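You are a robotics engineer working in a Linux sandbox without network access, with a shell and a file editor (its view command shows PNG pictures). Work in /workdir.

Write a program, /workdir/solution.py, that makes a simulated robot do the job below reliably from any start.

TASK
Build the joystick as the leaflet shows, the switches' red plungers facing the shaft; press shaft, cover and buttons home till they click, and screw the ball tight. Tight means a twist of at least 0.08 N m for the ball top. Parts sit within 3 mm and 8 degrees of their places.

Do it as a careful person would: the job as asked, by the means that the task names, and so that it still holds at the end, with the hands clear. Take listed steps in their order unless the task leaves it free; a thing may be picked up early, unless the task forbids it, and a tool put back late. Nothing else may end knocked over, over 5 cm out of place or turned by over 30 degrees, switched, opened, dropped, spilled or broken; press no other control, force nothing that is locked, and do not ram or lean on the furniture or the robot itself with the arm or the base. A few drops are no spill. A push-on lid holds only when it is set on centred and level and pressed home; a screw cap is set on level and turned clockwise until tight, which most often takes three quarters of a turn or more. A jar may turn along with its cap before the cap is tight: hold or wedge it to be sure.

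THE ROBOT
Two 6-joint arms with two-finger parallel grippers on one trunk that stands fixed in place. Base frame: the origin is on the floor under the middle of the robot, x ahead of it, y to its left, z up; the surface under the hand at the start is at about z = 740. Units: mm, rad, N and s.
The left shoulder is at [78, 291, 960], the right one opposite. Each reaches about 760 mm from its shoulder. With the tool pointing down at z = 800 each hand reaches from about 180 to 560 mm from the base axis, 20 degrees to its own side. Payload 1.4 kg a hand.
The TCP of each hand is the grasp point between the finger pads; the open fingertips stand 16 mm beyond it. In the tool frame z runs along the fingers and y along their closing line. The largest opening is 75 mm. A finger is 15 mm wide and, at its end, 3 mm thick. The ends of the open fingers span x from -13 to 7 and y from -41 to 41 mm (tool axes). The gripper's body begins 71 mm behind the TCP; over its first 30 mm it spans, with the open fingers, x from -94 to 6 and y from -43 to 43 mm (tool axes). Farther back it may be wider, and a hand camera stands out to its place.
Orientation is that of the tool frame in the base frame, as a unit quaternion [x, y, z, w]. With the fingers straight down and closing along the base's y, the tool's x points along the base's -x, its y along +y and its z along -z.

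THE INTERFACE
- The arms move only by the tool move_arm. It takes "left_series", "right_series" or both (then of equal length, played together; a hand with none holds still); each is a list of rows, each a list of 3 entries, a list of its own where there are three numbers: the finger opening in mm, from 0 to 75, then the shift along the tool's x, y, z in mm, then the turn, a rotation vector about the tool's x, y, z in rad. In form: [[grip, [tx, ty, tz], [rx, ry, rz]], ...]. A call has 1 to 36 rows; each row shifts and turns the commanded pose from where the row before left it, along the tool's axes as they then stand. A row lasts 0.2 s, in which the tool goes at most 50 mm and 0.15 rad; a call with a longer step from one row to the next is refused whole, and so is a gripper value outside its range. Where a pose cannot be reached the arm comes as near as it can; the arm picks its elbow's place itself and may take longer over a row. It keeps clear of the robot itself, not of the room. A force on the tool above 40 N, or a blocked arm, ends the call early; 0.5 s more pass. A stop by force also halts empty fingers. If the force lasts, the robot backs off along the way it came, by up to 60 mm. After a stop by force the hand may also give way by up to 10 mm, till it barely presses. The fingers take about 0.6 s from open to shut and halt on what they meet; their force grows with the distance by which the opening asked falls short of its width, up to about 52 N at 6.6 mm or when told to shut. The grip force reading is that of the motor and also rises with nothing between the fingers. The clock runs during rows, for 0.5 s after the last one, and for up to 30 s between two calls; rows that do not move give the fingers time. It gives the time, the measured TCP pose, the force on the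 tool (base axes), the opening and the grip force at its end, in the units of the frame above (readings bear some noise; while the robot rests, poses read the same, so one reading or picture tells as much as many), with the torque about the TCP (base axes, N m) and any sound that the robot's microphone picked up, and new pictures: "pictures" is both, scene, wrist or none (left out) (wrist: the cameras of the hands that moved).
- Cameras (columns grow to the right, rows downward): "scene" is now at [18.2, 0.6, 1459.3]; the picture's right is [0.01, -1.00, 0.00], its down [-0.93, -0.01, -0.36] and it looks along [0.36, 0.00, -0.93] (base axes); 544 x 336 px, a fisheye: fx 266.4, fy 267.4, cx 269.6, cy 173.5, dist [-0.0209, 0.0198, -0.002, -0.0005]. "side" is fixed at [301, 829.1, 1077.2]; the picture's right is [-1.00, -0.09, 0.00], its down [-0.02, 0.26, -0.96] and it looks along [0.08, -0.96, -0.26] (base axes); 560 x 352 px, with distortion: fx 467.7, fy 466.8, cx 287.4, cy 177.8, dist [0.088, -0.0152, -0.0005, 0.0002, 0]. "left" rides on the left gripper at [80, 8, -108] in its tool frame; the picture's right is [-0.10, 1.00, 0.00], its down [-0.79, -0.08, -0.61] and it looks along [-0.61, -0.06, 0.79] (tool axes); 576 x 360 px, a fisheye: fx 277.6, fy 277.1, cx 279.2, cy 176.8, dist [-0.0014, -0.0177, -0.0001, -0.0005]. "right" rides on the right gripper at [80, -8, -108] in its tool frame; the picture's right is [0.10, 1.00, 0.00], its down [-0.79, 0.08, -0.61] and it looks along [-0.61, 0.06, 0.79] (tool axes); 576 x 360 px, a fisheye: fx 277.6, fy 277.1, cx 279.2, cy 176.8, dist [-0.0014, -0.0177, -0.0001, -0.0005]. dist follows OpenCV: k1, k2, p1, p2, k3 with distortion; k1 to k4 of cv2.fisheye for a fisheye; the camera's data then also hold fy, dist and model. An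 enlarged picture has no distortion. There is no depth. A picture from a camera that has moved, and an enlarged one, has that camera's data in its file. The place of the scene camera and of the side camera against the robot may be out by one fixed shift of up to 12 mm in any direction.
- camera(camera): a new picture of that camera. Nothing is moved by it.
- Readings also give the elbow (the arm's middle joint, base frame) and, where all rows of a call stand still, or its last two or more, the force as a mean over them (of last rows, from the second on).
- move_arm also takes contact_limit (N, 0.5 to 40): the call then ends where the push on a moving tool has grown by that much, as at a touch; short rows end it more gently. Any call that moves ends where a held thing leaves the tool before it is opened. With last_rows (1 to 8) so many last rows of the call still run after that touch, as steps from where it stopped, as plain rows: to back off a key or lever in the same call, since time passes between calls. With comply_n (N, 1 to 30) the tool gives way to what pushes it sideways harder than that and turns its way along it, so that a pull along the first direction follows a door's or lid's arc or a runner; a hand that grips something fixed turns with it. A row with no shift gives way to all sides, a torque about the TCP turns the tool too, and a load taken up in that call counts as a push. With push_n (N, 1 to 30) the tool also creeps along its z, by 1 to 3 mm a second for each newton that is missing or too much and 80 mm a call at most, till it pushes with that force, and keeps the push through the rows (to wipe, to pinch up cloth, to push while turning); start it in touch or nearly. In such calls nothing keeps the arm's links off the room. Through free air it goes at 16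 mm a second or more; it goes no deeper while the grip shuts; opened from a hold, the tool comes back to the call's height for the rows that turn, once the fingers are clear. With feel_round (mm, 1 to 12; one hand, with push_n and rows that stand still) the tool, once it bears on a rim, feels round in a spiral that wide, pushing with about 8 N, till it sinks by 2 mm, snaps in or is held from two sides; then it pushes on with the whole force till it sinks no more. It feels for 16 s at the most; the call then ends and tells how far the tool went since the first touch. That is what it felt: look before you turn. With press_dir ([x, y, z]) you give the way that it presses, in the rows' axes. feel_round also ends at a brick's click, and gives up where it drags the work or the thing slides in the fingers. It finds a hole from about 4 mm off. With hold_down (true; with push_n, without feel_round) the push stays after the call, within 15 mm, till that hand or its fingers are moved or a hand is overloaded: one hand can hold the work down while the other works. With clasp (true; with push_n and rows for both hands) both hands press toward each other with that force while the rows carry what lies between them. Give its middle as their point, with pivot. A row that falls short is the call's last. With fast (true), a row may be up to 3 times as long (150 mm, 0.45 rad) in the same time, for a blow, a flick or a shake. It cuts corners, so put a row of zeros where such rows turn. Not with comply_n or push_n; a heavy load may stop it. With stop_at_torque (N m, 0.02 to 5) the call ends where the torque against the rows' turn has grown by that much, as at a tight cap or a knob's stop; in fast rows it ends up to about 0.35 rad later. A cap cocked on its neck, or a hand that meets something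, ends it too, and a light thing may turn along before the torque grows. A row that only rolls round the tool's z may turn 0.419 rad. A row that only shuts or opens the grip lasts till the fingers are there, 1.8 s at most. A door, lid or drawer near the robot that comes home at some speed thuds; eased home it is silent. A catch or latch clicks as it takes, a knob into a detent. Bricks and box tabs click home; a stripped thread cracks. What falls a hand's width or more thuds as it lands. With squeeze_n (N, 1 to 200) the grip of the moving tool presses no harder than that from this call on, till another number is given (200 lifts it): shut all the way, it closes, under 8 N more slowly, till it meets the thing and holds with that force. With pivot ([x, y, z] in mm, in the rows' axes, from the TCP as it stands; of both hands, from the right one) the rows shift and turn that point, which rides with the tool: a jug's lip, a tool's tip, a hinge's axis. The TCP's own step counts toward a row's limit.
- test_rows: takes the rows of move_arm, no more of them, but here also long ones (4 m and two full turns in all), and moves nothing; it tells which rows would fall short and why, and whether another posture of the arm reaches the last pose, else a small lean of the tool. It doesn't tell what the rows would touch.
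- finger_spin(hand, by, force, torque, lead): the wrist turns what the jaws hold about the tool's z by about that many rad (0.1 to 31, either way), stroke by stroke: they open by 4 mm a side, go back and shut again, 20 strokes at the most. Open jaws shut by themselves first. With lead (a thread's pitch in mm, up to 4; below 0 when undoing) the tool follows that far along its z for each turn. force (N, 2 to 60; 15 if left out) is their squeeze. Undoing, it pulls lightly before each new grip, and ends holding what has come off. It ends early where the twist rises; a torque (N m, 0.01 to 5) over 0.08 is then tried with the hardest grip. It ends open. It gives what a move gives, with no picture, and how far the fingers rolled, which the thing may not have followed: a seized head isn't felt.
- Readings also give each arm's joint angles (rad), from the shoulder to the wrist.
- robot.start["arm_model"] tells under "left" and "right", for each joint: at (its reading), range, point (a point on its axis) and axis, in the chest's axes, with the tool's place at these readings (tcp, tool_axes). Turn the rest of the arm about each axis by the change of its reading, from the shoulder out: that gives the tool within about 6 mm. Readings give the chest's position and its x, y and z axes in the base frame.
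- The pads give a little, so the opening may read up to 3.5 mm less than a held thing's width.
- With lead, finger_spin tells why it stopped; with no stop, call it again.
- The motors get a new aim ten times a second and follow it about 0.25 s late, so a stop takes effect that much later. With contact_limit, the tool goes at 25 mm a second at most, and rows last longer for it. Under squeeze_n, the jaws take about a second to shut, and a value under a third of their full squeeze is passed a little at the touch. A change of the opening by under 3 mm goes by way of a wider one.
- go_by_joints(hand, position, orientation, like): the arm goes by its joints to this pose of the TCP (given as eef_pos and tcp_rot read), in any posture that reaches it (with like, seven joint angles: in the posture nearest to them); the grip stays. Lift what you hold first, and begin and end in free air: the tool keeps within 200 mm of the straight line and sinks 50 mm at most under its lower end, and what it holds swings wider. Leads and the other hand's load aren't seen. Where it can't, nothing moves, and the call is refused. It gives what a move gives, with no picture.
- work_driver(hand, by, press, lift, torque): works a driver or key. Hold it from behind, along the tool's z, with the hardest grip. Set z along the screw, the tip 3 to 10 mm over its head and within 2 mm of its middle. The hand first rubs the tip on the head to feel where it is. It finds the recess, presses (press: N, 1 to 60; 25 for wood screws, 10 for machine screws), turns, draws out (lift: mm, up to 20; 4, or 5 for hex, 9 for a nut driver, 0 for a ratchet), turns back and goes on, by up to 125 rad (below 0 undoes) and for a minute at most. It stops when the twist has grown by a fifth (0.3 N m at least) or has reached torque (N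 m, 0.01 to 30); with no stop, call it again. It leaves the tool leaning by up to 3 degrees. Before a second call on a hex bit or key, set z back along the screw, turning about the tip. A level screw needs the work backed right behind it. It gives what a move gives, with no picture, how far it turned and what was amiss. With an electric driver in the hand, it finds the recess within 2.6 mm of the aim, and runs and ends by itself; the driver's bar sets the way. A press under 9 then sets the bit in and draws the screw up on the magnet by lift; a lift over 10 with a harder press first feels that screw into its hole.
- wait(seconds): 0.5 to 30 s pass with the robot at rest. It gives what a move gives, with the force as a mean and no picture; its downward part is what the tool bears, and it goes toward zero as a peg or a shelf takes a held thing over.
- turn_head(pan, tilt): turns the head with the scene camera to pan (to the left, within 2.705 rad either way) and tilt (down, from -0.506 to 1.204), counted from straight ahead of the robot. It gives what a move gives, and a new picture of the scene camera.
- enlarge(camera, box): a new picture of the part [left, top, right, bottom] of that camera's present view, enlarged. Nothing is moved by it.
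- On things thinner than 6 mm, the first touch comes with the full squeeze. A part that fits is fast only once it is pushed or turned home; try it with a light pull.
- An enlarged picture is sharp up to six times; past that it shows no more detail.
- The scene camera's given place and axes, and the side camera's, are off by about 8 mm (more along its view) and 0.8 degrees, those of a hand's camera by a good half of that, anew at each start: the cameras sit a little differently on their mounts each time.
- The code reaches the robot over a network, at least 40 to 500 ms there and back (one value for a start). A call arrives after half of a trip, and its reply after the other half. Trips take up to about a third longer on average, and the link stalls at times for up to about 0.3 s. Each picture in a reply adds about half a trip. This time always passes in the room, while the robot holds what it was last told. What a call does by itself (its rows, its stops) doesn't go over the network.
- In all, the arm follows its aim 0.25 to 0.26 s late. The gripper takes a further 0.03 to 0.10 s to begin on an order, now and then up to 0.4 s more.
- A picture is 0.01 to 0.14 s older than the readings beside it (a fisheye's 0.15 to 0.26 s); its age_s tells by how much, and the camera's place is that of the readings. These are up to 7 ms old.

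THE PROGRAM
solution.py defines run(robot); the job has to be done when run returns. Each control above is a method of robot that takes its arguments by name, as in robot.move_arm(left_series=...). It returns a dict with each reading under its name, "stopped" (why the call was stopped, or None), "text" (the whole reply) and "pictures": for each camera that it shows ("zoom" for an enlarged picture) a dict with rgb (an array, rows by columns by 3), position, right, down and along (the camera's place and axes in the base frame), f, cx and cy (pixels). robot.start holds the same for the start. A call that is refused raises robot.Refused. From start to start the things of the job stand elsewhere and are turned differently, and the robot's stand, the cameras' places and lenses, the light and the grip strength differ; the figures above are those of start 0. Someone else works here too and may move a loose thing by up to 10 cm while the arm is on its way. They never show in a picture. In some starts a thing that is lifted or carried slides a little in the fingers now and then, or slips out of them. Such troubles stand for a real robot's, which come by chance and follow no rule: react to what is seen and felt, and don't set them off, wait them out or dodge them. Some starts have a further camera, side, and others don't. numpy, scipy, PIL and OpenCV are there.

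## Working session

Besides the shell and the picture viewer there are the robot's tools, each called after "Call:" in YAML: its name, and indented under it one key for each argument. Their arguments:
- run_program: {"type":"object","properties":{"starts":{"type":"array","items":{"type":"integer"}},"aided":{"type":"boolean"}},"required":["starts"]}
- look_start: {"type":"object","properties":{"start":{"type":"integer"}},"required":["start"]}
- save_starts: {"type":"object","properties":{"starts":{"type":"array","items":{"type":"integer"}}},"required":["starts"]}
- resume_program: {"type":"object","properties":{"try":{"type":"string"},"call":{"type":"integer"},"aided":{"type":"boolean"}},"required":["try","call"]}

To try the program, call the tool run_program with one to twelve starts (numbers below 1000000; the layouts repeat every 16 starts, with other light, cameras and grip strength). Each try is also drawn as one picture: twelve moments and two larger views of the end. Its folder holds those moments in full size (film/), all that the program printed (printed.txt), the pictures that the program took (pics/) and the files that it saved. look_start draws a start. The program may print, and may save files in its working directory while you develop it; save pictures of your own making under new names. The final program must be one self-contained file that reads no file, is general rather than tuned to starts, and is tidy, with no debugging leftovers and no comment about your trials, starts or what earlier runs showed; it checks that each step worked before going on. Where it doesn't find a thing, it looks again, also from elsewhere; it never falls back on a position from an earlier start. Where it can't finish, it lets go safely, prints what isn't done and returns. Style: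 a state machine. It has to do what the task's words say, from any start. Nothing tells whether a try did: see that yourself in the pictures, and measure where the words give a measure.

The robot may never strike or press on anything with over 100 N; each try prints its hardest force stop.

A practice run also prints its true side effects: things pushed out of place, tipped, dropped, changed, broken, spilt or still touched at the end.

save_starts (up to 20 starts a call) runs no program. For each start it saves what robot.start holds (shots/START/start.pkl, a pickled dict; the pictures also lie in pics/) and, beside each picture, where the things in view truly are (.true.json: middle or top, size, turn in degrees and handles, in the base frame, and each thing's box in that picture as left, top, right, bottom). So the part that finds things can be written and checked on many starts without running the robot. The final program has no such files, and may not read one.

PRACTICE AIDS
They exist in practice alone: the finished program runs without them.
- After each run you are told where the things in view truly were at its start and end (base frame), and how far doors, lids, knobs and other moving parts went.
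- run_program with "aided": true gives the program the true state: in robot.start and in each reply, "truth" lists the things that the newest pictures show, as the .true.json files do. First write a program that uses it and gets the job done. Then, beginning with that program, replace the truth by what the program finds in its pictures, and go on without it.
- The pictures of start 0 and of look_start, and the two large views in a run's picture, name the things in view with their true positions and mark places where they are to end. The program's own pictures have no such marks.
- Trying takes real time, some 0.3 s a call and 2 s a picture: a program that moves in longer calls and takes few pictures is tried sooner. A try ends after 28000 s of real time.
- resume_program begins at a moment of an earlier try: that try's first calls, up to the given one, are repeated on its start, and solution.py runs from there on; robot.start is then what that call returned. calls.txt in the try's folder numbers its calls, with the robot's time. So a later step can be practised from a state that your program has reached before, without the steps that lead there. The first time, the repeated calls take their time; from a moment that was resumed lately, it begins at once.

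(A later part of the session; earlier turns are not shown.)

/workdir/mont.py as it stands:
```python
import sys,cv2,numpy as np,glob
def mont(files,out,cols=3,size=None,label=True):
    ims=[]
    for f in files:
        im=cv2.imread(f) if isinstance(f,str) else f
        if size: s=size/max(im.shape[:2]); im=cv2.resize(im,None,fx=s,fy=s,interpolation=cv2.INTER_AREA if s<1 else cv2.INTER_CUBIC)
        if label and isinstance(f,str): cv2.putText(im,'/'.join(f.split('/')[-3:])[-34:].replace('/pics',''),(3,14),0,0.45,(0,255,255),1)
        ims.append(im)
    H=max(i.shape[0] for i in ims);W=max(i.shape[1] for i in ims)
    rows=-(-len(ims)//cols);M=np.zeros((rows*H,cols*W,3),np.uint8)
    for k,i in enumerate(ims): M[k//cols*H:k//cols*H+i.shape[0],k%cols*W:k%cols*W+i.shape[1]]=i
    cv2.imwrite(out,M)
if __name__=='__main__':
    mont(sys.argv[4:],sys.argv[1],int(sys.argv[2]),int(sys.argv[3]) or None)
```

```bash
cd /workdir && cat src/g_arm.py hooks.py go0.py go1.py head.txt tail.txt dev.py hu2.py rep.sh
```

```text
# ----------------------------------------------------------------------------
# An arm with its gripper and camera
# ----------------------------------------------------------------------------

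# Ways to shake the joints loose; the later ones serve where the robot's body is in the way.
DITHERS = [FRICTION * signs * size for size in (1, 0.6, 0.3, 0)
           for signs in ([1, 1, -1, -1, -1, 1], [-1, 1, -1, -1, 1, -1])]
MOST_GIVE = 0.15  # rad by which a joint may be held off its aim


class Arm:
    def __init__(self, robot, world, hand):
        self.robot, self.world, self.hand, self.side = robot, world, hand, SIDES[hand]
        world.arms[hand] = self
        self.take(robot.start)
        self.aim, self.grip, self.droop = self.q, 75.0, np.zeros(6)
        self.whole = robot.start["pictures"][hand]
        self.mount = inverse(forward(self.side, self.q)) @ camera_pose(self.whole)
        self.load = self.held = None
        self.parked = self.tied = False
        self.alternatives = []  # other ways in which the load may sit in the fingers
        self.measured = False  # a clear picture has shown how the load sits

    def take(self, reply):
        self.reply = reply
        self.q = read_joints(self.hand, reply)
        self.gap = reply[self.hand + "_finger_gap"]
        self.force = np.array(reply[self.hand + "_wrist_force"])
        self.torque = np.array(reply[self.hand + "_torque"])
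        self.world.listen(reply)

    @property
    def tool(self):
        return forward(self.side, self.q + self.world.joint_errors(self.hand, self.q))

    def joints(self, tool):
        q = self.world.readings(self.hand, tool)
        if not q[2] > JOINT_LOW[2] - 0.01:
            raise Trouble("a pose is out of reach")
        return q

    def reaches(self, tool):
        return joint_slack(self.world.readings(self.hand, tool)).min() > 0.04

    def aimed(self, q, force=0.0):
        """The command that brings the joints to q, bearing the load and pushing down so hard."""
        weight = self.load.kind.weight if self.load else 0.0
        return q + self.droop + (weight - force) * jacobian(self.side, q)[2] / STIFFNESS

    def strength(self):
        """The hardest push down that the soft joints give in this posture."""
        return MOST_GIVE / np.abs(jacobian(self.side, self.q)[2] / STIFFNESS).max()

    def leg(self, start, end, stride, count=1):
        """The fewest rows that lead from one set of joint angles to another."""
        tools = [forward(self.side, q) for q in np.linspace(start, end, count + 1)]
        steps = [inverse(a) @ b for a, b in zip(tools, tools[1:])]
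        rows = [[self.grip, step[:3, 3].tolist(), rotvec(step[:3, :3]).tolist()] for step in steps]
        excess = max(max(norm(shift) / 45, norm(turn) / 0.14) for _, shift, turn in rows) / stride
        return rows if excess <= 1 else self.leg(start, end, stride, math.ceil(count * excess))

    def rows(self, aims, stride=1):
        aims = [self.aim, *within_limits(aims)]
        return [row for a, b in zip(aims, aims[1:]) for row in self.leg(a, b, stride)]

    def allows(self, aims):
        """Whether the robot will follow these joint angles without meeting its own body."""
        if not any(near_body(forward(self.side, q)) for q in aims):
            return True
        series = {self.hand + "_series": self.rows(aims, 3)[:36]}
        return "fall short" not in self.world.listen(self.robot.test_rows(**series))["text"]

    def confinement(self, tool):
        """The cost of how close the robot's body is to the way down to a pose.

        The arm that is at work would be in the other's way, so it tries the mirror image."""
        if not near_body(tool):
            return 0.0
        arm = next((arm for arm in self.world.arms.values() if not arm.parked), self)
        mirror = 1 if arm is self else np.array([-1, 1, 1, 1, -1, -1])
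        for margin, cost in ((16, 0.0), (10, 1.0), (4, 3.5)):
            q = self.world.readings(self.hand, shifted(tool, [-margin, 0, -3])) * mirror
            if np.isfinite(q).all():
                down = [raised(arm.side, q, tool[2, 3] + up) for up in (200, 70, 50, 30, 15, -3)]
                if arm.allows([raised(arm.side, arm.aim, 950), *down]):
                    return cost
        return np.inf

    def play_first(self, choices):
        """Play the first of these ways that the robot allows."""
        for aims in choices:
            if self.allows(aims):
                return self.play(aims)
        raise Trouble("the robot's body is in the way")

    def play(self, aims):
        """Command these joint angles one after the other."""
        rows, self.aim = self.rows(aims), within_limits(aims[-1])
        for first in range(0, len(rows), 36):
            self.arrive(self.robot.move_arm(**{self.hand + "_series": rows[first:first + 36]}))

    def arrive(self, reply):
        self.take(reply)
        if reply["stopped"] or "out of reach" in reply["text"]:
            self.aim, self.droop = self.q, np.zeros(6)
            raise Trouble(reply["stopped"] or "the arm fell short")

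    def go_by_joints(self, aim):
        """Rows are relative and their small errors add up; this command is absolute."""
        read = forward(self.side, aim)
        reply = self.robot.go_by_joints(
            hand=self.hand, position=read[:3, 3].tolist(),
            orientation=Rotation.from_matrix(read[:3, :3]).as_quat().tolist(),
            like=[float(angle) for angle in self.reply[self.hand + "_joint angles"]])
        self.aim = aim
        self.arrive(reply)

    def line(self, tool, count):
        """Joint angles in so many steps along the straight line to a pose."""
        start = self.tool
        step = difference(tool, start)
        return np.array([self.joints(nudged(start, step * (k + 1) / count)) for k in range(count)])

    def travel(self, tool, grip=None):
        """Go to a pose over all that is in the way, and stay till the arm has come to rest."""
        self.parked = False
        load = placed([self.load.shape.envelope], self.held) if self.load else ()
        self.grip = self.grip if grip is None else grip
        goal, gap = self.joints(tool), max(self.gap, self.grip)
        paths = (route(self.world, self.hand, self.q, goal, gap, load, floor) for floor in (0, 900))
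        self.play_first([self.aimed(q) for q in path + [goal]] for path in paths)
        with suppress(self.robot.Refused):
            self.go_by_joints(self.aim)
        self.play([self.aim])

    def ease(self, tool, speed=2.5, learn=True):
        """Go straight to a pose; a dying dither keeps friction from holding the joints back."""
        step = difference(tool, self.tool)
        path = self.line(tool, max(5, math.ceil(norm(step[:3]) / speed + norm(step[3:]) / 0.05)))
        sizes = [2.0] * (len(path) - 2) + [1.8, 1.6, 1.4, 1.2, 1.0, 0.7, 0, 0]
        aims = np.array([self.aimed(path[min(k, len(path) - 1)]) for k in range(len(sizes))])
        sizes = sizes * (-1.0) ** np.arange(len(sizes), 0, -1)
        self.play_first(aims + np.outer(sizes, dither) for dither in DITHERS)
        miss = difference(self.tool, tool)
        if learn:
            if norm(miss[:3]) > 11:
                raise Trouble("something holds the hand back")
            droop = self.droop + 0.3 * (path[-1] - self.q)
            self.droop = np.clip(droop, -FRICTION / 2, FRICTION / 2)
        return miss

    def push(self, tool, force):
        """Push straight down with a force, the tool being at about this pose."""
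        aim = self.aimed(self.joints(tool), force)
        self.play_first([*np.linspace(self.aim, aim, 4)[1:],
                         *(aim + np.outer([1.6, -1.6, 1.4, -1.2, 0.8, 0], dither))]
                        for dither in DITHERS)

    def set_grip(self, grip):
        self.grip = float(np.clip(grip, 0, 75))
        self.play([self.aim] * 3)

    def swing(self, tool, centre, start, end, force):
        """Turn a pose about the upright through a point, leading each joint by its friction."""
        angles = np.linspace(start, end, math.ceil(abs(end - start) / 0.125) + 1)
        path = np.array([self.joints(swung(tool, centre, angle)) for angle in angles])
        rates = np.gradient(path, abs(angles[1] - start), axis=0)
        lead = 0.7 * FRICTION * np.clip(rates / 0.03, -1, 1)
        self.play([self.aimed(q, force) + ahead for q, ahead in zip(path[1:], lead[1:])])

    def has(self, hold):
        """Whether the fingers' gap is that of this hold."""
        return hold.width - 4.5 < self.gap < hold.spread + 2.5

    def take_hold(self, part, place, hold):
        self.set_grip(0)
        log("grip", None, [], self.gap, hold.width)  #D
        part.lose()
        if not self.has(hold):
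            raise Trouble(f"the fingers did not get the {part.kind.name}")
        held = inverse(self.tool) @ place
        self.load, self.held = part, shifted(held, [0, -apply(held, hold.point)[1], 0])
        if hold.righting:
            self.held = hold.squared(self.held)
        self.alternatives = [hold.squared(self.held)] if hold.skew else []
        part.held, part.leads, self.measured = True, [], False

    def tug(self):
        """Whether the held part is fast: the hand does not follow a light pull."""
        low = self.tool
        self.ease(shifted(low, UP * 8), learn=False)
        log("pull", None, [], difference(self.tool, low)[:3], self.force)  #D
        return self.tool[2, 3] < low[2, 3] + 4

    def let_go(self, grip):
        """Stop pushing, then open."""
        self.play([self.q + self.droop])
        if self.load:
            self.load.held, self.load = False, None
        self.set_grip(grip)

    def withdraw(self):
        """Rise straight out of the work, as far as the arm can."""
        tool = self.tool
        top = max(0, TABLE + 135 + (self.load.kind.height if self.load else 0) - tool[2, 3])
        for rise, ahead in product(np.linspace(top, 0, 8)[:-1], (0, 20, 50)):
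            above = shifted(tool, [ahead, 0, rise])
            if rise > 5 and self.reaches(above) and self.allows(self.line(above, 6)):
                return self.ease(above, 6, learn=False)

    def park(self):
        home = hand_down([230, 430 * self.side, 950])
        if not self.parked:
            if self.world.standing():
                self.travel(home)
            else:
                self.go_by_joints(self.joints(home))
            self.parked = True

    def calibrate(self):
        """Learn how the camera sits from where it sees the fingers."""
        for grip, radius in ((75, 62), (36, 42)):
            self.set_grip(grip)
            view = self.view(apply(self.tool, [0, 0, 8]), radius)
            view.picture.blockers = []
            shape = finger_outline(self.gap)
            expected, _, spread = self.world.expect(view, None)
            fit = view.picture.search(shape, expected, spread, expected[:3, 2], tries=8)
            log("calibrate", view, [(shape, fit)], self.hand, fit.score)  #D
            if fit.score > GOOD_FIT:
                self.world.learn(view, None, shape, fit)

    def enlarge(self, point, radius):
        trim = self.world.trims[self.hand][:6]
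        direction = apply(inverse(self.tool @ nudged(self.mount, trim)), point)
        box = zoom_box(self.whole, direction, radius / norm(direction))
        return self.world.listen(self.robot.enlarge(camera=self.hand, box=box))["pictures"]["zoom"]

    def view(self, point, radius):
        """An enlarged picture round a point."""
        return self.as_view(Picture(self.enlarge(point, radius)))

    def as_view(self, picture):
        """A picture just taken, with the fingers marked as hiding things."""
        trim = self.world.trims[self.hand][:6]
        turn = forward(self.side, self.q)[:3, :3].T @ picture.read[:3, :3]
        mount = pose(self.mount[:3, 3], turn)
        picture.blockers = placed(finger_solids(round(self.gap)), inverse(nudged(mount, trim)))
        return View(self.hand, picture, mount, self.q)
import pickle,time,os,glob,sys
np.set_printoptions(precision=1,suppress=True,linewidth=170)
DEG=np.array([1,1,1,57.3,57.3,57.3])
class Counted:
    Refused=Exception
    def __init__(s,r): s.r=r;s.n=0;s.start=r.start;s.Refused=r.Refused;s.truth={};s.clock=0
    def __getattr__(s,k):
        f=getattr(s.r,k)
        def g(**kw):
            s.n+=1;r=f(**kw);s.clock=r.get('clock',s.clock);s.last=r
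            if 'truth' in r and r['truth']: s.truth=r['truth']
            odd=[l for l in r['text'].split('\n') if 'joints allow' not in l and not l.startswith(('left_','right_','chest','head','clock','stops so far')) and l.strip()]
            if k not in('enlarge','test_rows','turn_head') and odd: print('   !',s.n,k,' | '.join(odd)[:400])
            return r
        return g
R=None;T0=time.time();LOGN=[0]
def log(tag,view,items,*a):
    LOGN[0]+=1;name=''
    if view is not None:
        pic=view.picture;name=f'v{R.n:03d}_{tag}'
        im=np.clip(255*(pic.rgb[...,::-1]/255.)**(1/1.4),0,255).astype(np.uint8).copy()
        for k,(sh,fit) in enumerate(items):
            P,_=pic.visible_edges(sh,fit.pose)
            for x,y in pic.pixels(apply(fit.pose,P)): cv2.circle(im,(int(x*16),int(y*16)),12,[(0,255,255),(255,0,255),(0,255,0)][k%3],-1,cv2.LINE_AA,4)
        cv2.imwrite(name+'.jpg',im)
        if tag!='survey': pickle.dump(dict(rgb=cv2.imencode('.png',pic.rgb)[1],f=pic.focal,centre=pic.centre,read=pic.read,blockers=pic.blockers,mount=view.mount,joints=view.joints,camera=view.camera,poses=[f.pose for _,f in items],a=a),open(name+'.pkl','wb'))
    print(f'{R.n:3d} {tag}',*[round(x,2) if isinstance(x,float) else x for x in a],flush=True)
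KINDS={k.name:k for k in KIT}
class Pk(pickle.Pickler):
    def persistent_id(s,o):
        if isinstance(o,Kind): return ('kind',o.name)
        if isinstance(o,Counted): return ('robot',)
        if isinstance(o,type) and o.__module__==Job.__module__: return ('cls',o.__name__)
class Un(pickle.Unpickler):
    def persistent_load(s,p): return KINDS[p[1]] if p[0]=='kind' else R if p[0]=='robot' else globals()[p[1]]
def checkpoint(job,state):
    print(f'== {state.__name__} call {R.n} clock {R.clock:.0f} real {time.time()-T0:.0f}',flush=True)
    if state.__name__=='recover': truth(R,True)
    with open(f's{R.n:03d}.state','wb') as f: Pk(f).dump((job,state.__name__))
def resume(folder,n):
    job,name=Un(open(glob.glob(f'/workdir/runs/{folder}*/s{n:03d}.state')[0],'rb')).load();R.n=n
    return job,getattr(job,name)
def truth(R,every=False):
    if 'truth' not in R.start: return
    b=[t for t in R.truth if t['name']=='joystick base']
    c=b[0]['centre'] if b else None
    print('   T',*[(t['name'][-6:],*map(int,t['centre']),int(t['yaw']),t['tilt']) for t in R.truth if 'mailer' not in t['name'] and (every or c is None or norm(np.subtract(t['centre'],c)[:2])<60)])
def summary():
    sys.stdout.flush();print('.'*1500)
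def sabotage(job,chance={'switch':0.6},skip=()):
    rg=np.random.default_rng(int(abs(job.arms['left'].q[0])*1e5));play=Arm.play;plan={}
    def play2(self,aims):
        step=job.step
        if self.load and step and self.gap>5 and not self.load.host and self.grip==0 and not job.plan.relay:
            if step.name not in plan: plan[step.name]=int(rg.integers(1,7)) if rg.random()<chance.get(step.kind.name,1) and step.name not in skip else -1
            plan[step.name]-=1
            if plan[step.name]==0:
                k=max(1,int(len(aims)*rg.uniform(0.3,0.9)));play(self,aims[:k])
                self.set_grip(self.gap+8);self.set_grip(0);self.aim=self.q
                raise Trouble('TEST DROP')
        return play(self,aims)
    Arm.play=play2
def run(robot):
    global R
    R=Counted(robot);job=Job(R)
    job.run(job.prepare)
    print(' '*3000)
def run(robot):
    global R
    R=Counted(robot);job=Job(R);sabotage(job)
    job.run(job.prepare)
    print(' '*3000)
"""Builds the arcade joystick from its kit.

The head's camera finds the parts; each hand's camera then measures the part in its fingers and
the part's seat in one picture, by fitting the edges of their shapes. A state machine (Job) takes
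the parts in the leaflet's order, checks each one in its seat, and screws the ball tight.
"""
def run(robot):
    job = Job(robot)
    job.run(job.prepare)
import glob,pickle,time,json,os,sys
for _f in sorted(glob.glob('/workdir/src/[a-z]_*.py')): exec(compile(open(_f).read(),_f,'exec'))
np.set_printoptions(precision=2,suppress=True,linewidth=170)
from mont import mont
DEG=np.array([1,1,1,57.3,57.3,57.3])
def draw(pic,items,gain=1.5):
    im=np.clip(255*(pic.rgb[...,::-1]/255.)**(1/gain),0,255).astype(np.uint8).copy()
    for k,(sh,T) in enumerate(items):
        P,_=pic.visible_edges(sh,T)
        for x,y in pic.pixels(apply(T,P)): cv2.circle(im,(int(x*16),int(y*16)),12,[(0,255,255),(255,0,255),(0,255,0)][k%3],-1,cv2.LINE_AA,4)
    return im
def truth_pose(t):
    y=np.radians(t['yaw']);c=np.array(t['centre'],float);c[2]=t['foot_top_z'][0]
    if t['name']=='micro switch': return pose(c,yaw=y+np.pi)@pose([2.9,-2.1,0])
    return pose(c,yaw=y)
def log(*a): pass
KINDS={k.name:k for k in KIT}
class Un(pickle.Unpickler):
    def persistent_load(s,p): return KINDS[p[1]] if p[0]=='kind' else None if p[0]=='robot' else globals()[p[1]]
    def find_class(s,m,n):
        return globals()[n] if n in globals() and not m.startswith(('numpy','scipy','builtins')) else super().find_class(m,n)
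def state(folder,n):
    return Un(open(glob.glob(f'/workdir/runs/{folder}*/s{n:03d}.state')[0],'rb')).load()[0]
def loadview(folder,name):
    d=pickle.load(open(glob.glob(f'/workdir/runs/{folder}*/{name}*.pkl')[0],'rb'))
    r=d['read'];pic=Picture(dict(rgb=cv2.imdecode(d['rgb'],1),f=d['f'],cx=d['centre'][0],cy=d['centre'][1],position=r[:3,3],right=r[:3,0],down=r[:3,1],along=r[:3,2]))
    pic.blockers=d['blockers']
    return View(d['camera'],pic,d['mount'],d['joints']),d
from dev import *
from dr0 import drops
K={'switch':SWITCH,'shaft':SHAFT,'ring':RING,'button':BUTTON,'sleeve':SLEEVE,'ball':BALL}
for hole in [(10,4),(-10,-4)]: SWITCH.shape.ring(1.79,0,hole)
RING.shape.ring(6.5,0)
SPOT={SWITCH:((0,8.5,6.5),3.2),BUTTON:((0,0,14),6.4),RING:((0,0,6),6.4),SLEEVE:((0,0,10),12),SHAFT:((0,0,45),24)}
def attitudes(kind,size=4.5):
    reach=np.ptp(kind.shape.skin,axis=0).max()/2
    count=round(4*math.pi*(reach/size)**2)
    z=np.linspace(1,-1,count);a=np.arange(count)*2.39996
    axes=np.c_[np.sqrt(1-z*z)*np.cos(a),np.sqrt(1-z*z)*np.sin(a),z]
    return [swing(UP,axis)@rot(UP*t) for axis in axes for t in np.arange(0,kind.period+1e-3,size/kind.radius)]
def girth(self,shape,at):
    return cv2.arcLength(cv2.convexHull(np.float32(self.pixels(apply(at,shape.skin)))),True)
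def hunt(self,kind,middle,stride=1.6,top=100,size=4.5):
    shape=kind.shape;centre,shift=SPOT[kind]
    maps=self.edge_map(2*round(stride*self.focal/middle[2]/2)+1)
    grid=np.array([[x,y,0] for x in ladder(shift,stride) for y in ladder(shift,stride)])
    found=[];base=maps.mean()
    for at in attitudes(kind,size):
        start=pose(middle,at)@pose(-np.array(centre))
        merit=self.agreement(shape,start,grid,maps)
        found.append(((merit.max()-base)*girth(self,shape,start)**.5,shifted(start,grid[merit.argmax()])))
    found.sort(key=lambda f:-f[0])
    ray=pose(matrix=swing(UP,middle/norm(middle)))
    fits=[]
    for _,start in found[:top]:
        spread=spread_of(ray,[4,4,12],[0.2]*3)
        f=self.refine(shape,start,start,spread,(10,8,6,4,3,2,2));fits.append(f)
    k=max(range(len(fits)),key=lambda k:(fits[k].merit-0.3)*girth(self,shape,fits[k].pose)**.5);best=fits[k]
    return self.refine(shape,best.pose,best.pose,spread),k,fits,(shape.skin.max(0)+shape.skin.min(0))/2
if __name__=='__main__':
  rg=np.random.default_rng(0);ims=[]
  for k,d in enumerate(drops()):
    if len(sys.argv)>1 and str(k) not in sys.argv[1:]: continue
    view,_=loadview(d[0],f'v{d[1]:03d}_drop');kind=K[d[2]];pic=view.picture
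    cam=World().camera(view);m=apply(inverse(cam),d[4][1])
    if not pic.inside(pic.pixels(m),20) or hidden(m[None],np.zeros(3),pic.blockers)[0] or kind is BALL: continue
    seed=m
    if kind.colour!='dark':
        mask=colour_masks(pic)[kind.colour] if kind is RING else None
        r,g,b=np.moveaxis(pic.tone,2,0)
        if kind is SWITCH: mask=(r-g>0.4)
        if kind is BUTTON: mask=(g-(r+b)/2>0.3)
        s=pic.focal/m[2];ps=list(patches(mask,mask*0,kind.patch[0]*s,1,6))
        if not ps: print(k,'no patch');continue
        p=min(ps,key=lambda p:norm(p-pic.pixels(m)));seed=np.r_[(p-pic.centre)/pic.focal,1]*m[2]
    t=time.time();f,n,fits,c=hunt(pic,kind,seed*(1+rg.normal(0,0.04)))
    at=cam@f.pose
    other=max([g.score for g in fits if abs(lean(cam@g.pose)-lean(at))>0.5],default=0)
    print(k,d[2],'true',d[4][3],'got',round(lean(at)*57.3),'score',round(f.score,2),f.count,'other',round(other,2),'rank',n,apply(at,c)-d[4][1],f'{time.time()-t:.1f}s',flush=True)
    im=draw(pic,[(kind.shape,f.pose)]);cv2.circle(im,tuple(pic.pixels(seed).astype(int).tolist()),2,(255,0,0),-1);x,y=pic.pixels(m).astype(int);h=int((55 if kind is SHAFT else 33)*pic.focal/m[2])
    im=cv2.resize(cv2.getRectSubPix(im,(2*h,2*h),(float(x),float(y))),(230,230));cv2.putText(im,str(k),(3,14),0,.5,(0,0,255));ims.append(im)
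  while len(ims)%7: ims.append(ims[0]*0)
  cv2.imwrite('pics/m.png',np.vstack([np.hstack(ims[i:i+7]) for i in range(0,len(ims),7)]))
#!/bin/bash
# usage: rep.sh 029
for d in /workdir/runs/$1_start*; do echo "## $(basename $d) $(grep '^==' $d/printed.txt | tail -1)"; grep -n "Trouble\|Not done\|is built\|Error\|Traceback\| ! " $d/printed.txt | grep -v "heard: snap$" | grep -v "move_arm stops so far" | cut -c1-170 | head -${2:-10}; done
```

```bash
cd /workdir && for s in 129 131 133 134; do echo "#### $s"; grep -h " hunt \| fallen \|Trouble\| tip \|== seek\|== accept" runs/042_start$s/printed.txt | cut -c1-150; done | head -230
```

```text
#### 129
== accept call 73 clock 115 real 178
Trouble in carry: TEST DROP
== seek call 107 clock 162 real 231
114 hunt switch 0.84 288 [414.8 -20.1 738.9] 0 [408.3 -16.4 749. ]
118 fallen switch [412.9 -19.1 738.8] 0 [-150.7  -55.3  -24.5   -0.1    0.  -123.9]
== accept call 145 clock 278 real 420
Trouble in insert: TEST DROP
== seek call 203 clock 344 real 538
212 hunt switch 0.7 236 [325.  104.5 774.9] 180 [331.3 104.1 771.6]
213 hunt switch 0.64 233 [352.8 116.4 787.4] 67 [370.5 107.8 781.7]
214 hunt switch 0.62 274 [369.7 111.8 774.5] 8 [358.4 110.1 781.7]
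220 fallen switch [324.  104.2 775. ] 180 [   1.4   -0.4   10.8    0.1 -179.8   -0.1]
Trouble in fetch: the switch is not where it was
== seek call 272 clock 498 real 787
281 hunt switch 0.88 282 [324.2 104.9 765.1] 1 [333.5 105.1 771.7]
287 fallen switch [323.4 104.6 765.1] 0 [ 0.8 -0.5  0.9  0.1  0.2  0.3]
== accept call 292 clock 554 real 877
== accept call 359 clock 651 real 1024
Trouble in fetch: TEST DROP
== accept call 403 clock 735 real 1159
Trouble in fetch: TEST DROP
== accept call 478 clock 858 real 1402
Trouble in peer: TEST DROP
== accept call 530 clock 950 real 1544
Trouble in carry: TEST DROP
== seek call 569 clock 998 real 1621
576 hunt button 0.63 171 [412.  128.3 783.3] 46 [403.6 128.5 793.4]
580 fallen button [412.1 130.3 783.3] 45 [  2.1  -6.7  15.1 -44.9  -8.   -5. ]
602 tip 1 [-1.1 -0.5  0.6 -0.5  0.3  0. ]
== seek call 609 clock 1087 real 1727
618 hunt button 0.79 166 [329.1 277.6 738.5] 1 [328.2 277.1 760. ]
622 fallen button [328.4 278.2 738.3] 1 [153.9  68.9 -30.4   0.3  -0.3  -2.9]
== accept call 657 clock 1170 real 1840
Trouble in fetch: TEST DROP
== accept call 707 clock 1263 real 1961
Trouble in carry: TEST DROP
== seek call 739 clock 1310 real 2014
748 hunt sleeve 0.65 228 [379.6   5.3 767.5] 116 [353.9  13.3 763. ]
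749 hunt sleeve 0.59 109 [347.4 103.  795.6] 0 [354.4  96.2 806.9]
750 hunt sleeve 0.49 181 [424.  129.4 792.1] 55 [430.4 133.1 794. ]
751 hunt sleeve 0.43 180 [334.6 111.3 827.8] 176 [329.3 115.3 806.9]
759 hunt sleeve 0.41 217 [342.7   4.1 766.2] 94 [355.8   6.9 765.2]
760 hunt sleeve 0.58 181 [342.   98.5 814.6] 139 [353.2 111.7 805.5]
761 hunt sleeve 0.94 64 [312.8 234.6 750.4] 75 [331.4 230.1 745. ]
762 hunt sleeve 0.67 112 [485.1 145.3 753.4] 123 [476.2 137.6 745. ]
770 hunt sleeve 0.59 142 [376.5   1.2 760.3] 81 [362.9  12.4 760.4]
771 hunt sleeve 0.58 178 [352.4 108.3 817.3] 138 [340.5  94.9 806.5]
772 hunt sleeve 0.95 19 [210.9  61.  765.3] 169 [224.5  68.9 745. ]
773 hunt sleeve 0.47 185 [354.8 113.8 825. ] 166 [360.  119.4 806.5]
783 hunt sleeve 0.23 274 [273.7 138.  794.5] 67 [288.9 147.2 794.5]
784 hunt sleeve 0.29 286 [328.   55.4 786.5] 49 [324.8  48.6 794.5]
785 hunt sleeve 0.56 178 [339.8 107.  813.3] 176 [329.9 111.3 794.5]
786 hunt sleeve 0.59 61 [387.6  81.  774.1] 2 [389.1  76.2 794.5]
794 hunt sleeve 0.34 311 [328.  136.7 793.5] 121 [317.2 156.6 780.1]
795 hunt sleeve 0.33 329 [355.  141.3 798.5] 121 [354.4 157.5 778.1]
796 hunt sleeve 0.79 116 [346.3  53.7 786.3] 75 [365.4  51.3 792.6]
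805 hunt sleeve 1.0 120 [288.9 372.5 744. ] 76 [276.8 359.3 745. ]
Trouble in seek: the sleeve is not found
Trouble in fetch: the sleeve is not where it was
== seek call 872 clock 1733 real 2673
879 hunt sleeve 0.49 284 [364.7  25.8 754.6] 58 [358.4  12.9 761.7]
880 hunt sleeve 0.0 0 [364.2 109.7 811.2] 140 [354.4 102.7 795. ]
881 hunt sleeve 0.46 245 [616.8  46.3 768.8] 143 [612.7  58.  745. ]
882 hunt sleeve 0.48 305 [383.8 -27.1 759.9] 105 [375.8 -20.7 763.7]
892 hunt sleeve 0.0 0 [361.3 -34.2 744.5] 42 [369.  -18.3 764. ]
893 hunt sleeve 0.63 282 [356.8  35.3 780.2] 63 [355.2  46.7 774.6]
894 hunt sleeve 0.33 341 [419.   40.8 785.5] 90 [406.5  49.3 778.8]
895 hunt sleeve 0.44 243 [621.7  32.9 762.8] 139 [602.4  35.8 745. ]
906 hunt sleeve 0.47 252 [407.4  49.8 781.9] 57 [398.   49.2 793.5]
907 hunt sleeve 0.48 332 [429.1  75.6 750. ] 109 [436.4  74.4 757.7]
908 hunt sleeve 0.73 337 [441.3 128.9 783.9] 71 [432.4 128.6 793.5]
909 hunt sleeve 0.55 272 [440.4 155.2 784.9] 71 [426.7 158.  785.1]
917 hunt sleeve 0.56 310 [348.5   0.7 762.4] 117 [372.8   2.9 763.5]
918 hunt sleeve 0.52 164 [433.4 118.1 792.3] 81 [424.1 106.6 792.5]
919 hunt sleeve 1.0 121 [562.8 143.  740.7] 77 [579.9 134.8 745. ]
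927 hunt sleeve 0.49 95 [383.3  10.7 772.4] 148 [381.7  11.  762.9]
928 hunt sleeve 0.34 318 [440.7  77.4 763.3] 68 [436.8  75.2 768. ]
929 hunt sleeve 1.0 121 [487.1 -93.7 749.3] 83 [505.2 -84.2 745. ]
938 hunt sleeve 0.99 121 [285.4 370.1 745.4] 76 [273.2 356.  745. ]
955 hunt sleeve 0.62 278 [ 275.6 -380.   744.3] 83 [ 256.3 -382.9  745. ]
956 hunt sleeve 0.7 20 [ 360.7 -233.3  748.2] 68 [ 334.6 -236.1  745. ]
957 hunt sleeve 0.75 114 [ 139.9 -159.4  742.3] 82 [ 155.5 -170.3  745. ]
Trouble in seek: the sleeve is not found
Trouble in fetch: the sleeve is not where it was
Trouble in choose: no sleeve is found
== seek call 1056 clock 2179 real 3325
1063 hunt sleeve 0.57 239 [380.2  10.8 771.3] 113 [355.5  14.4 763.1]
1064 hunt sleeve 0.61 193 [345.3 105.6 815.7] 161 [354.2  98.  806.9]
1065 hunt sleeve 0.69 123 [381.  -17.8 756.7] 67 [389.5 -18.6 752.7]
1066 hunt sleeve 0.88 120 [500.6 101.6 749.8] 83 [491.3 118.  745. ]
1074 hunt sleeve 0.56 326 [380.9   1.  770.3] 107 [355.8   6.4 765.2]
1075 hunt sleeve 0.72 210 [346.6 103.  799.9] 3 [352.2 102.4 805.7]
1076 hunt sleeve 1.0 120 [481.5 153.2 750.5] 80 [487.4 139.3 745. ]
1077 hunt sleeve 0.63 131 [351.1 227.  741.8] 82 [342.5 230.5 745. ]
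1081 fallen sleeve [346.  102.3 800.8] 3 [ 0.3 -0.7 -1.6  1.3  2.1 -2.8]
== accept call 1088 clock 2338 real 3554
Trouble in carry: TEST DROP
#### 131
== accept call 70 clock 121 real 186
Trouble in carry: TEST DROP
== seek call 102 clock 176 real 243
109 hunt switch 0.56 273 [465.9  46.1 788.3] 62 [461.9  38.1 781.4]
120 hunt switch 0.65 281 [509.5 -21.1 747. ] 137 [511.9 -29.4 749. ]
121 hunt switch 0.49 245 [467.2  33.8 784.6] 124 [464.5  31.9 780.7]
132 hunt switch 0.68 241 [454.3  34.4 774.4] 179 [461.   35.  779.7]
136 fallen switch [453.6  35.9 773.7] 179 [ -24.7  -25.6   10.1  126.6 -127.4   -0.5]
Trouble in fetch: the switch is not where it was
== seek call 163 clock 363 real 562
170 hunt switch 0.75 273 [508.3 -18.5 750. ] 179 [511.2 -26.5 749. ]
174 fallen switch [508.1 -18.8 749.3] 180 [  38.2   18.8  -14.2   15.8 -179.2   -0.2]
196 tip 98 [ 0.1 -1.1  0.7 -0.5  0.1 -0.1]
== seek call 203 clock 470 real 696
216 hunt switch 0.76 339 [393.7 -79.5 752.2] 90 [404.5 -76.4 749. ]
220 fallen switch [393.8 -82.3 752.8] 90 [  80.7 -102.9  -11.4  -79.7   49.8  -49.4]
241 tip 8 [ 0.9  0.2  1.6  0.  -0.2 -0.1]
== seek call 248 clock 579 real 835
258 hunt switch 0.87 302 [378.6 132.  740.1] 0 [370.6 136.3 749. ]
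262 fallen switch [378.  131.9 740.2] 0 [-133.   -81.7  -23.5    0.7   -0.2   49.9]
== accept call 290 clock 674 real 979
== accept call 345 clock 777 real 1133
Trouble in fetch: TEST DROP
== accept call 424 clock 908 real 1360
Trouble in align: TEST DROP
== accept call 472 clock 1011 real 1549
Trouble in carry: TEST DROP
== seek call 513 clock 1051 real 1614
522 hunt ring 0.0 0 [190.  253.1 743.1] 47 [201.4 259.6 752. ]
523 hunt ring 0.66 186 [400.6 273.4 782.4] 89 [395.2 276.6 780.3]
524 hunt ring 0.97 175 [332.2 235.4 738.6] 1 [331.8 235.2 752. ]
528 fallen ring [331.9 235.3 739. ] 0 [-216.  -108.1  -26.2    0.8   -0.3    5. ]
== accept call 568 clock 1136 real 1732
Trouble in peer: TEST DROP
== accept call 609 clock 1215 real 1844
Trouble in fetch: TEST DROP
== seek call 661 clock 1259 real 1915
670 hunt button 0.8 164 [301.   94.1 739.7] 0 [299.9  93.5 760. ]
676 fallen button [300.6  94.1 740.2] 0 [-104.7 -101.4  -27.7    0.     0.     4.8]
== accept call 719 clock 1354 real 2037
Trouble in carry: TEST DROP
== seek call 757 clock 1398 real 2090
766 hunt button 0.45 256 [243.1 -93.  764.2] 91 [ 238.4 -105.1  760. ]
783 hunt button 0.79 33 [259.7 -31.6 765.9] 89 [248.6 -21.6 760. ]
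Trouble in seek: the button is not found
Trouble in choose: no button is found
== seek call 848 clock 1501 real 2243
861 hunt button 0.95 82 [413.9  52.9 790.8] 179 [426.5  56.4 792.3]
865 fallen button [413.   53.5 790.6] 180 [ -1.1   2.5  22.3  80.4 160.7   0. ]
Trouble in choose: no hand can bring the button to its place
== seek call 876 clock 1554 real 2322
883 hunt button 0.51 134 [417.5  60.4 777.4] 5 [419.4  55.5 792.3]
897 hunt button 0.56 136 [405.5  56.6 780. ] 1 [409.9  55.  792.5]
907 hunt button 0.48 136 [418.9  10.6 776.7] 8 [415.7  12.  801.8]
Trouble in seek: the button is not found
Trouble in choose: no button is found
== seek call 963 clock 1680 real 2524
976 hunt button 0.98 82 [413.7  52.6 791.1] 179 [426.8  56.2 792.5]
980 fallen button [413.   53.2 791. ] 180 [ -1.1   2.4  22.3 119.1 134.4   0. ]
Trouble in choose: no hand can bring the button to its place
#### 133
== accept call 62 clock 121 real 178
== accept call 93 clock 180 real 252
Trouble in carry: TEST DROP
== seek call 118 clock 224 real 306
125 hunt switch 0.84 229 [423.2 -73.8 760.7] 179 [434.3 -72.8 759.1]
129 fallen switch [423.  -75.  761.3] 179 [ -1.6  20.5  -2.  179.9   4.8  -1.1]
158 tip 96 [-2.9  1.8 -0.8  0.7  0.7 -0.1]
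== seek call 162 clock 350 real 495
Trouble in seek: the switch is not found
== accept call 249 clock 507 real 725
Trouble in choose: no switch is found
Trouble in choose: no switch is found
== seek call 303 clock 588 real 831
310 hunt switch 0.63 191 [394.6 -82.4 777.9] 113 [387.4 -81.  779.1]
311 hunt switch 0.6 225 [ 382.3 -102.7  774.8] 56 [377.4 -98.4 781.6]
312 hunt switch 0.6 253 [400.6 -80.  784.6] 115 [400.  -79.  781.6]
313 hunt switch 0.62 229 [371.4 -87.2 793.1] 95 [367.1 -91.2 781.6]
321 hunt switch 0.54 209 [373.7 -88.8 789.5] 100 [359.2 -77.9 780.9]
322 hunt switch 0.61 291 [386.  -82.4 785.2] 93 [393.4 -78.8 780.9]
330 hunt switch 0.52 273 [ 384.  -101.5  780. ] 50 [378.3 -95.5 780.9]
331 hunt switch 0.63 228 [376.1 -66.3 796.8] 70 [389.  -77.8 780.9]
332 hunt switch 0.51 241 [353.  -77.3 777.7] 168 [359.5 -78.2 780.9]
333 hunt switch 0.7 181 [398.1 -75.6 777.2] 66 [401.5 -76.3 780.9]
346 hunt switch 0.8 240 [413.7 -89.6 764.5] 3 [409.3 -88.9 779.8]
355 fallen switch [404.  -77.4 765. ] 1 [ 24.8  24.2   1.5  -1.5   0.6 -89.6]
Trouble in insert: TEST DROP
Trouble in check: the switch 4 is not seen in its place
Trouble in check: the switch 4 is not seen in its place
Trouble in choose: no switch is found
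== seek call 463 clock 1186 real 1835
470 hunt switch 0.84 243 [380.1 -56.  772.1] 53 [385.5 -66.4 771.6]
474 fallen switch [380.1 -55.7 771.7] 53 [  2.    0.1   8.5 -11.3  53.4  20. ]
Trouble in fetch: the fingers did not get the switch
#### 134
== accept call 68 clock 117 real 178
== accept call 105 clock 182 real 268
Trouble in insert: TEST DROP
== accept call 152 clock 287 real 455
Trouble in carry: TEST DROP
== seek call 184 clock 330 real 524
191 hunt switch 0.83 225 [419.6  70.7 729.1] 64 [419.6  65.4 749. ]
199 hunt switch 0.76 246 [420.7  62.9 752. ] 90 [413.1  60.8 749. ]
206 fallen switch [420.2  62.9 753.6] 90 [-55.  -15.6  -9.9  29.5  86.5 -13.9]
Trouble in fetch: the switch is not where it was
Trouble in fetch: the switch is not where it was
== seek call 240 clock 498 real 771
247 hunt switch 0.84 331 [413.3  55.  748.8] 90 [414.   58.2 749. ]
251 fallen switch [412.3  58.4 749.3] 90 [-49.  -21.3 -14.7 -21.1 -87.3 -22.1]
268 tip 31 [-1.2 -0.7  0.6 -0.2  0.2  0.1]
== seek call 272 clock 621 real 918
279 hunt switch 0.78 338 [377.8 298.1 740.6] 1 [377.7 304.  749. ]
283 fallen switch [377.6 297.8 740.2] 0 [-288.5  -57.8  -21.9   -0.5    0.7 -179.1]
== accept call 311 clock 725 real 1082
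Trouble in align: TEST DROP
== accept call 357 clock 840 real 1295
Trouble in fetch: the ring is not where it was
Trouble in fetch: TEST DROP
== accept call 486 clock 1044 real 1642
Trouble in peer: TEST DROP
== accept call 530 clock 1147 real 1773
Trouble in carry: TEST DROP
== seek call 576 clock 1209 real 1851
583 hunt button 0.0 0 [232.7   8.1 751.2] 74 [250.7  12.9 760. ]
590 hunt button 0.36 266 [236.2  13.9 763. ] 124 [258.3  10.3 760. ]
600 hunt button 0.49 186 [247.1  14.9 768.9] 129 [259.6  15.7 760. ]
609 hunt button 0.45 269 [211.8  14.8 756.2] 82 [236.3  16.6 760. ]
Trouble in seek: the button is not found
== accept call 684 clock 1431 real 2124
Trouble in choose: no button is found
Trouble in choose: no button is found
```

```bash
cd /workdir/runs && python3 ../mont.py ../pics/m.png 4 380 042_start129/v1076_hunt.jpg 042_start129/v919_hunt.jpg 042_start129/v1075_hunt.jpg 042_start133/v346_hunt.jpg 042_start133/v35[0-5]_see.jpg 042_start134/v191_hunt.jpg 042_start134/v600_hunt.jpg 042_start131/v132_hunt.jpg; ls 042_start133/v1[6-9]*; grep -A3 "^346 hunt" 042_start133/printed.txt | cut -c1-200; grep -h -B1 " fallen " 042_start*/printed.txt | grep " see " | cut -c1-120
```

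```text
042_start133/v168_survey.jpg
042_start133/v174_survey.jpg
042_start133/v180_survey.jpg
042_start133/v190_survey.jpg
042_start133/v196_survey.jpg
346 hunt switch 0.8 240 [413.7 -89.6 764.5] 3 [409.3 -88.9 779.8]
355 see switch 0.85 242 [-10.7  14.5   1.   -1.6  -1.    0.8]
355 fallen switch [404.  -77.4 765. ] 1 [ 24.8  24.2   1.5  -1.5   0.6 -89.6]
   T ('k base', 354, -82, 756, -90, 0) ('switch', 347, -79, 769, 90, 0) ('switch', 371, -302, 749, 165, 90) ('switch', 392, -85, 769, -89, 0) ('switch', 367, -105, 769, -179, 0) ('r ring', 238, -224, 
118 see switch 0.84 299 [-0.6  3.8  1.  -0.  -0.2  0.1]
220 see switch 0.69 254 [-0.6 -1.3  0.4 -0.2 -0.1 -0.2]
287 see switch 0.79 301 [-0.6 -1.   0.2 -0.2 -0.1 -0.3]
580 see button 0.65 168 [ 0.8  3.5 -0.2 -0.1  0.  -1.3]
622 see button 0.87 166 [-1.1  1.4 -0.4 -0.2 -0.   0. ]
1081 see sleeve 0.69 257 [-0.6 -1.5  1.3  0.5  0.  -0. ]
136 see switch 0.71 153 [ 1.4  1.6 -0.8 -0.6 -0.4  0.2]
174 see switch 0.87 246 [-0.5 -1.3 -0.3 -0.6 -0.5 -0.1]
220 see switch 0.73 324 [ 2.3 -3.4  1.4  0.  -0.1 -0.2]
262 see switch 0.89 297 [-0.1 -0.8  0.8 -0.2 -0.3 -0.1]
528 see ring 0.96 174 [-0.6 -0.3  0.5 -0.3  0.5 -0. ]
676 see button 0.87 164 [-0.9 -0.2  0.9  0.1 -0.1 -0. ]
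865 see button 0.95 82 [-1.8  1.9 -0.1 -0.4 -0.5 -1.1]
980 see button 0.95 82 [-1.5  2.  -0.3 -0.3 -0.5 -1.1]
129 see switch 0.89 190 [ 0.1 -2.2  0.9 -0.4  0.1 -0.3]
355 see switch 0.85 242 [-10.7  14.5   1.   -1.6  -1.    0.8]
474 see switch 0.81 278 [ 0.1  0.8 -0.7  0.2 -0.4 -0. ]
206 see switch 0.86 293 [-0.1 -0.1  1.7  0.5 -0.8 -0.4]
251 see switch 0.84 289 [ 1.8  3.7  0.2 -0.4  0.1  0.2]
283 see switch 0.86 297 [-0.3 -0.8 -0.8  0.7 -0.2  0.2]
749 see button 0.95 86 [ 1.2 -0.6  1.6  2.4  0.8  1. ]
889 see button 0.98 85 [-1.7 -0.9 -0.3  0.2  0.   1.1]
934 see button 0.77 22 [-12.   -0.6  -0.2  -0.    0.   -1.3]
```

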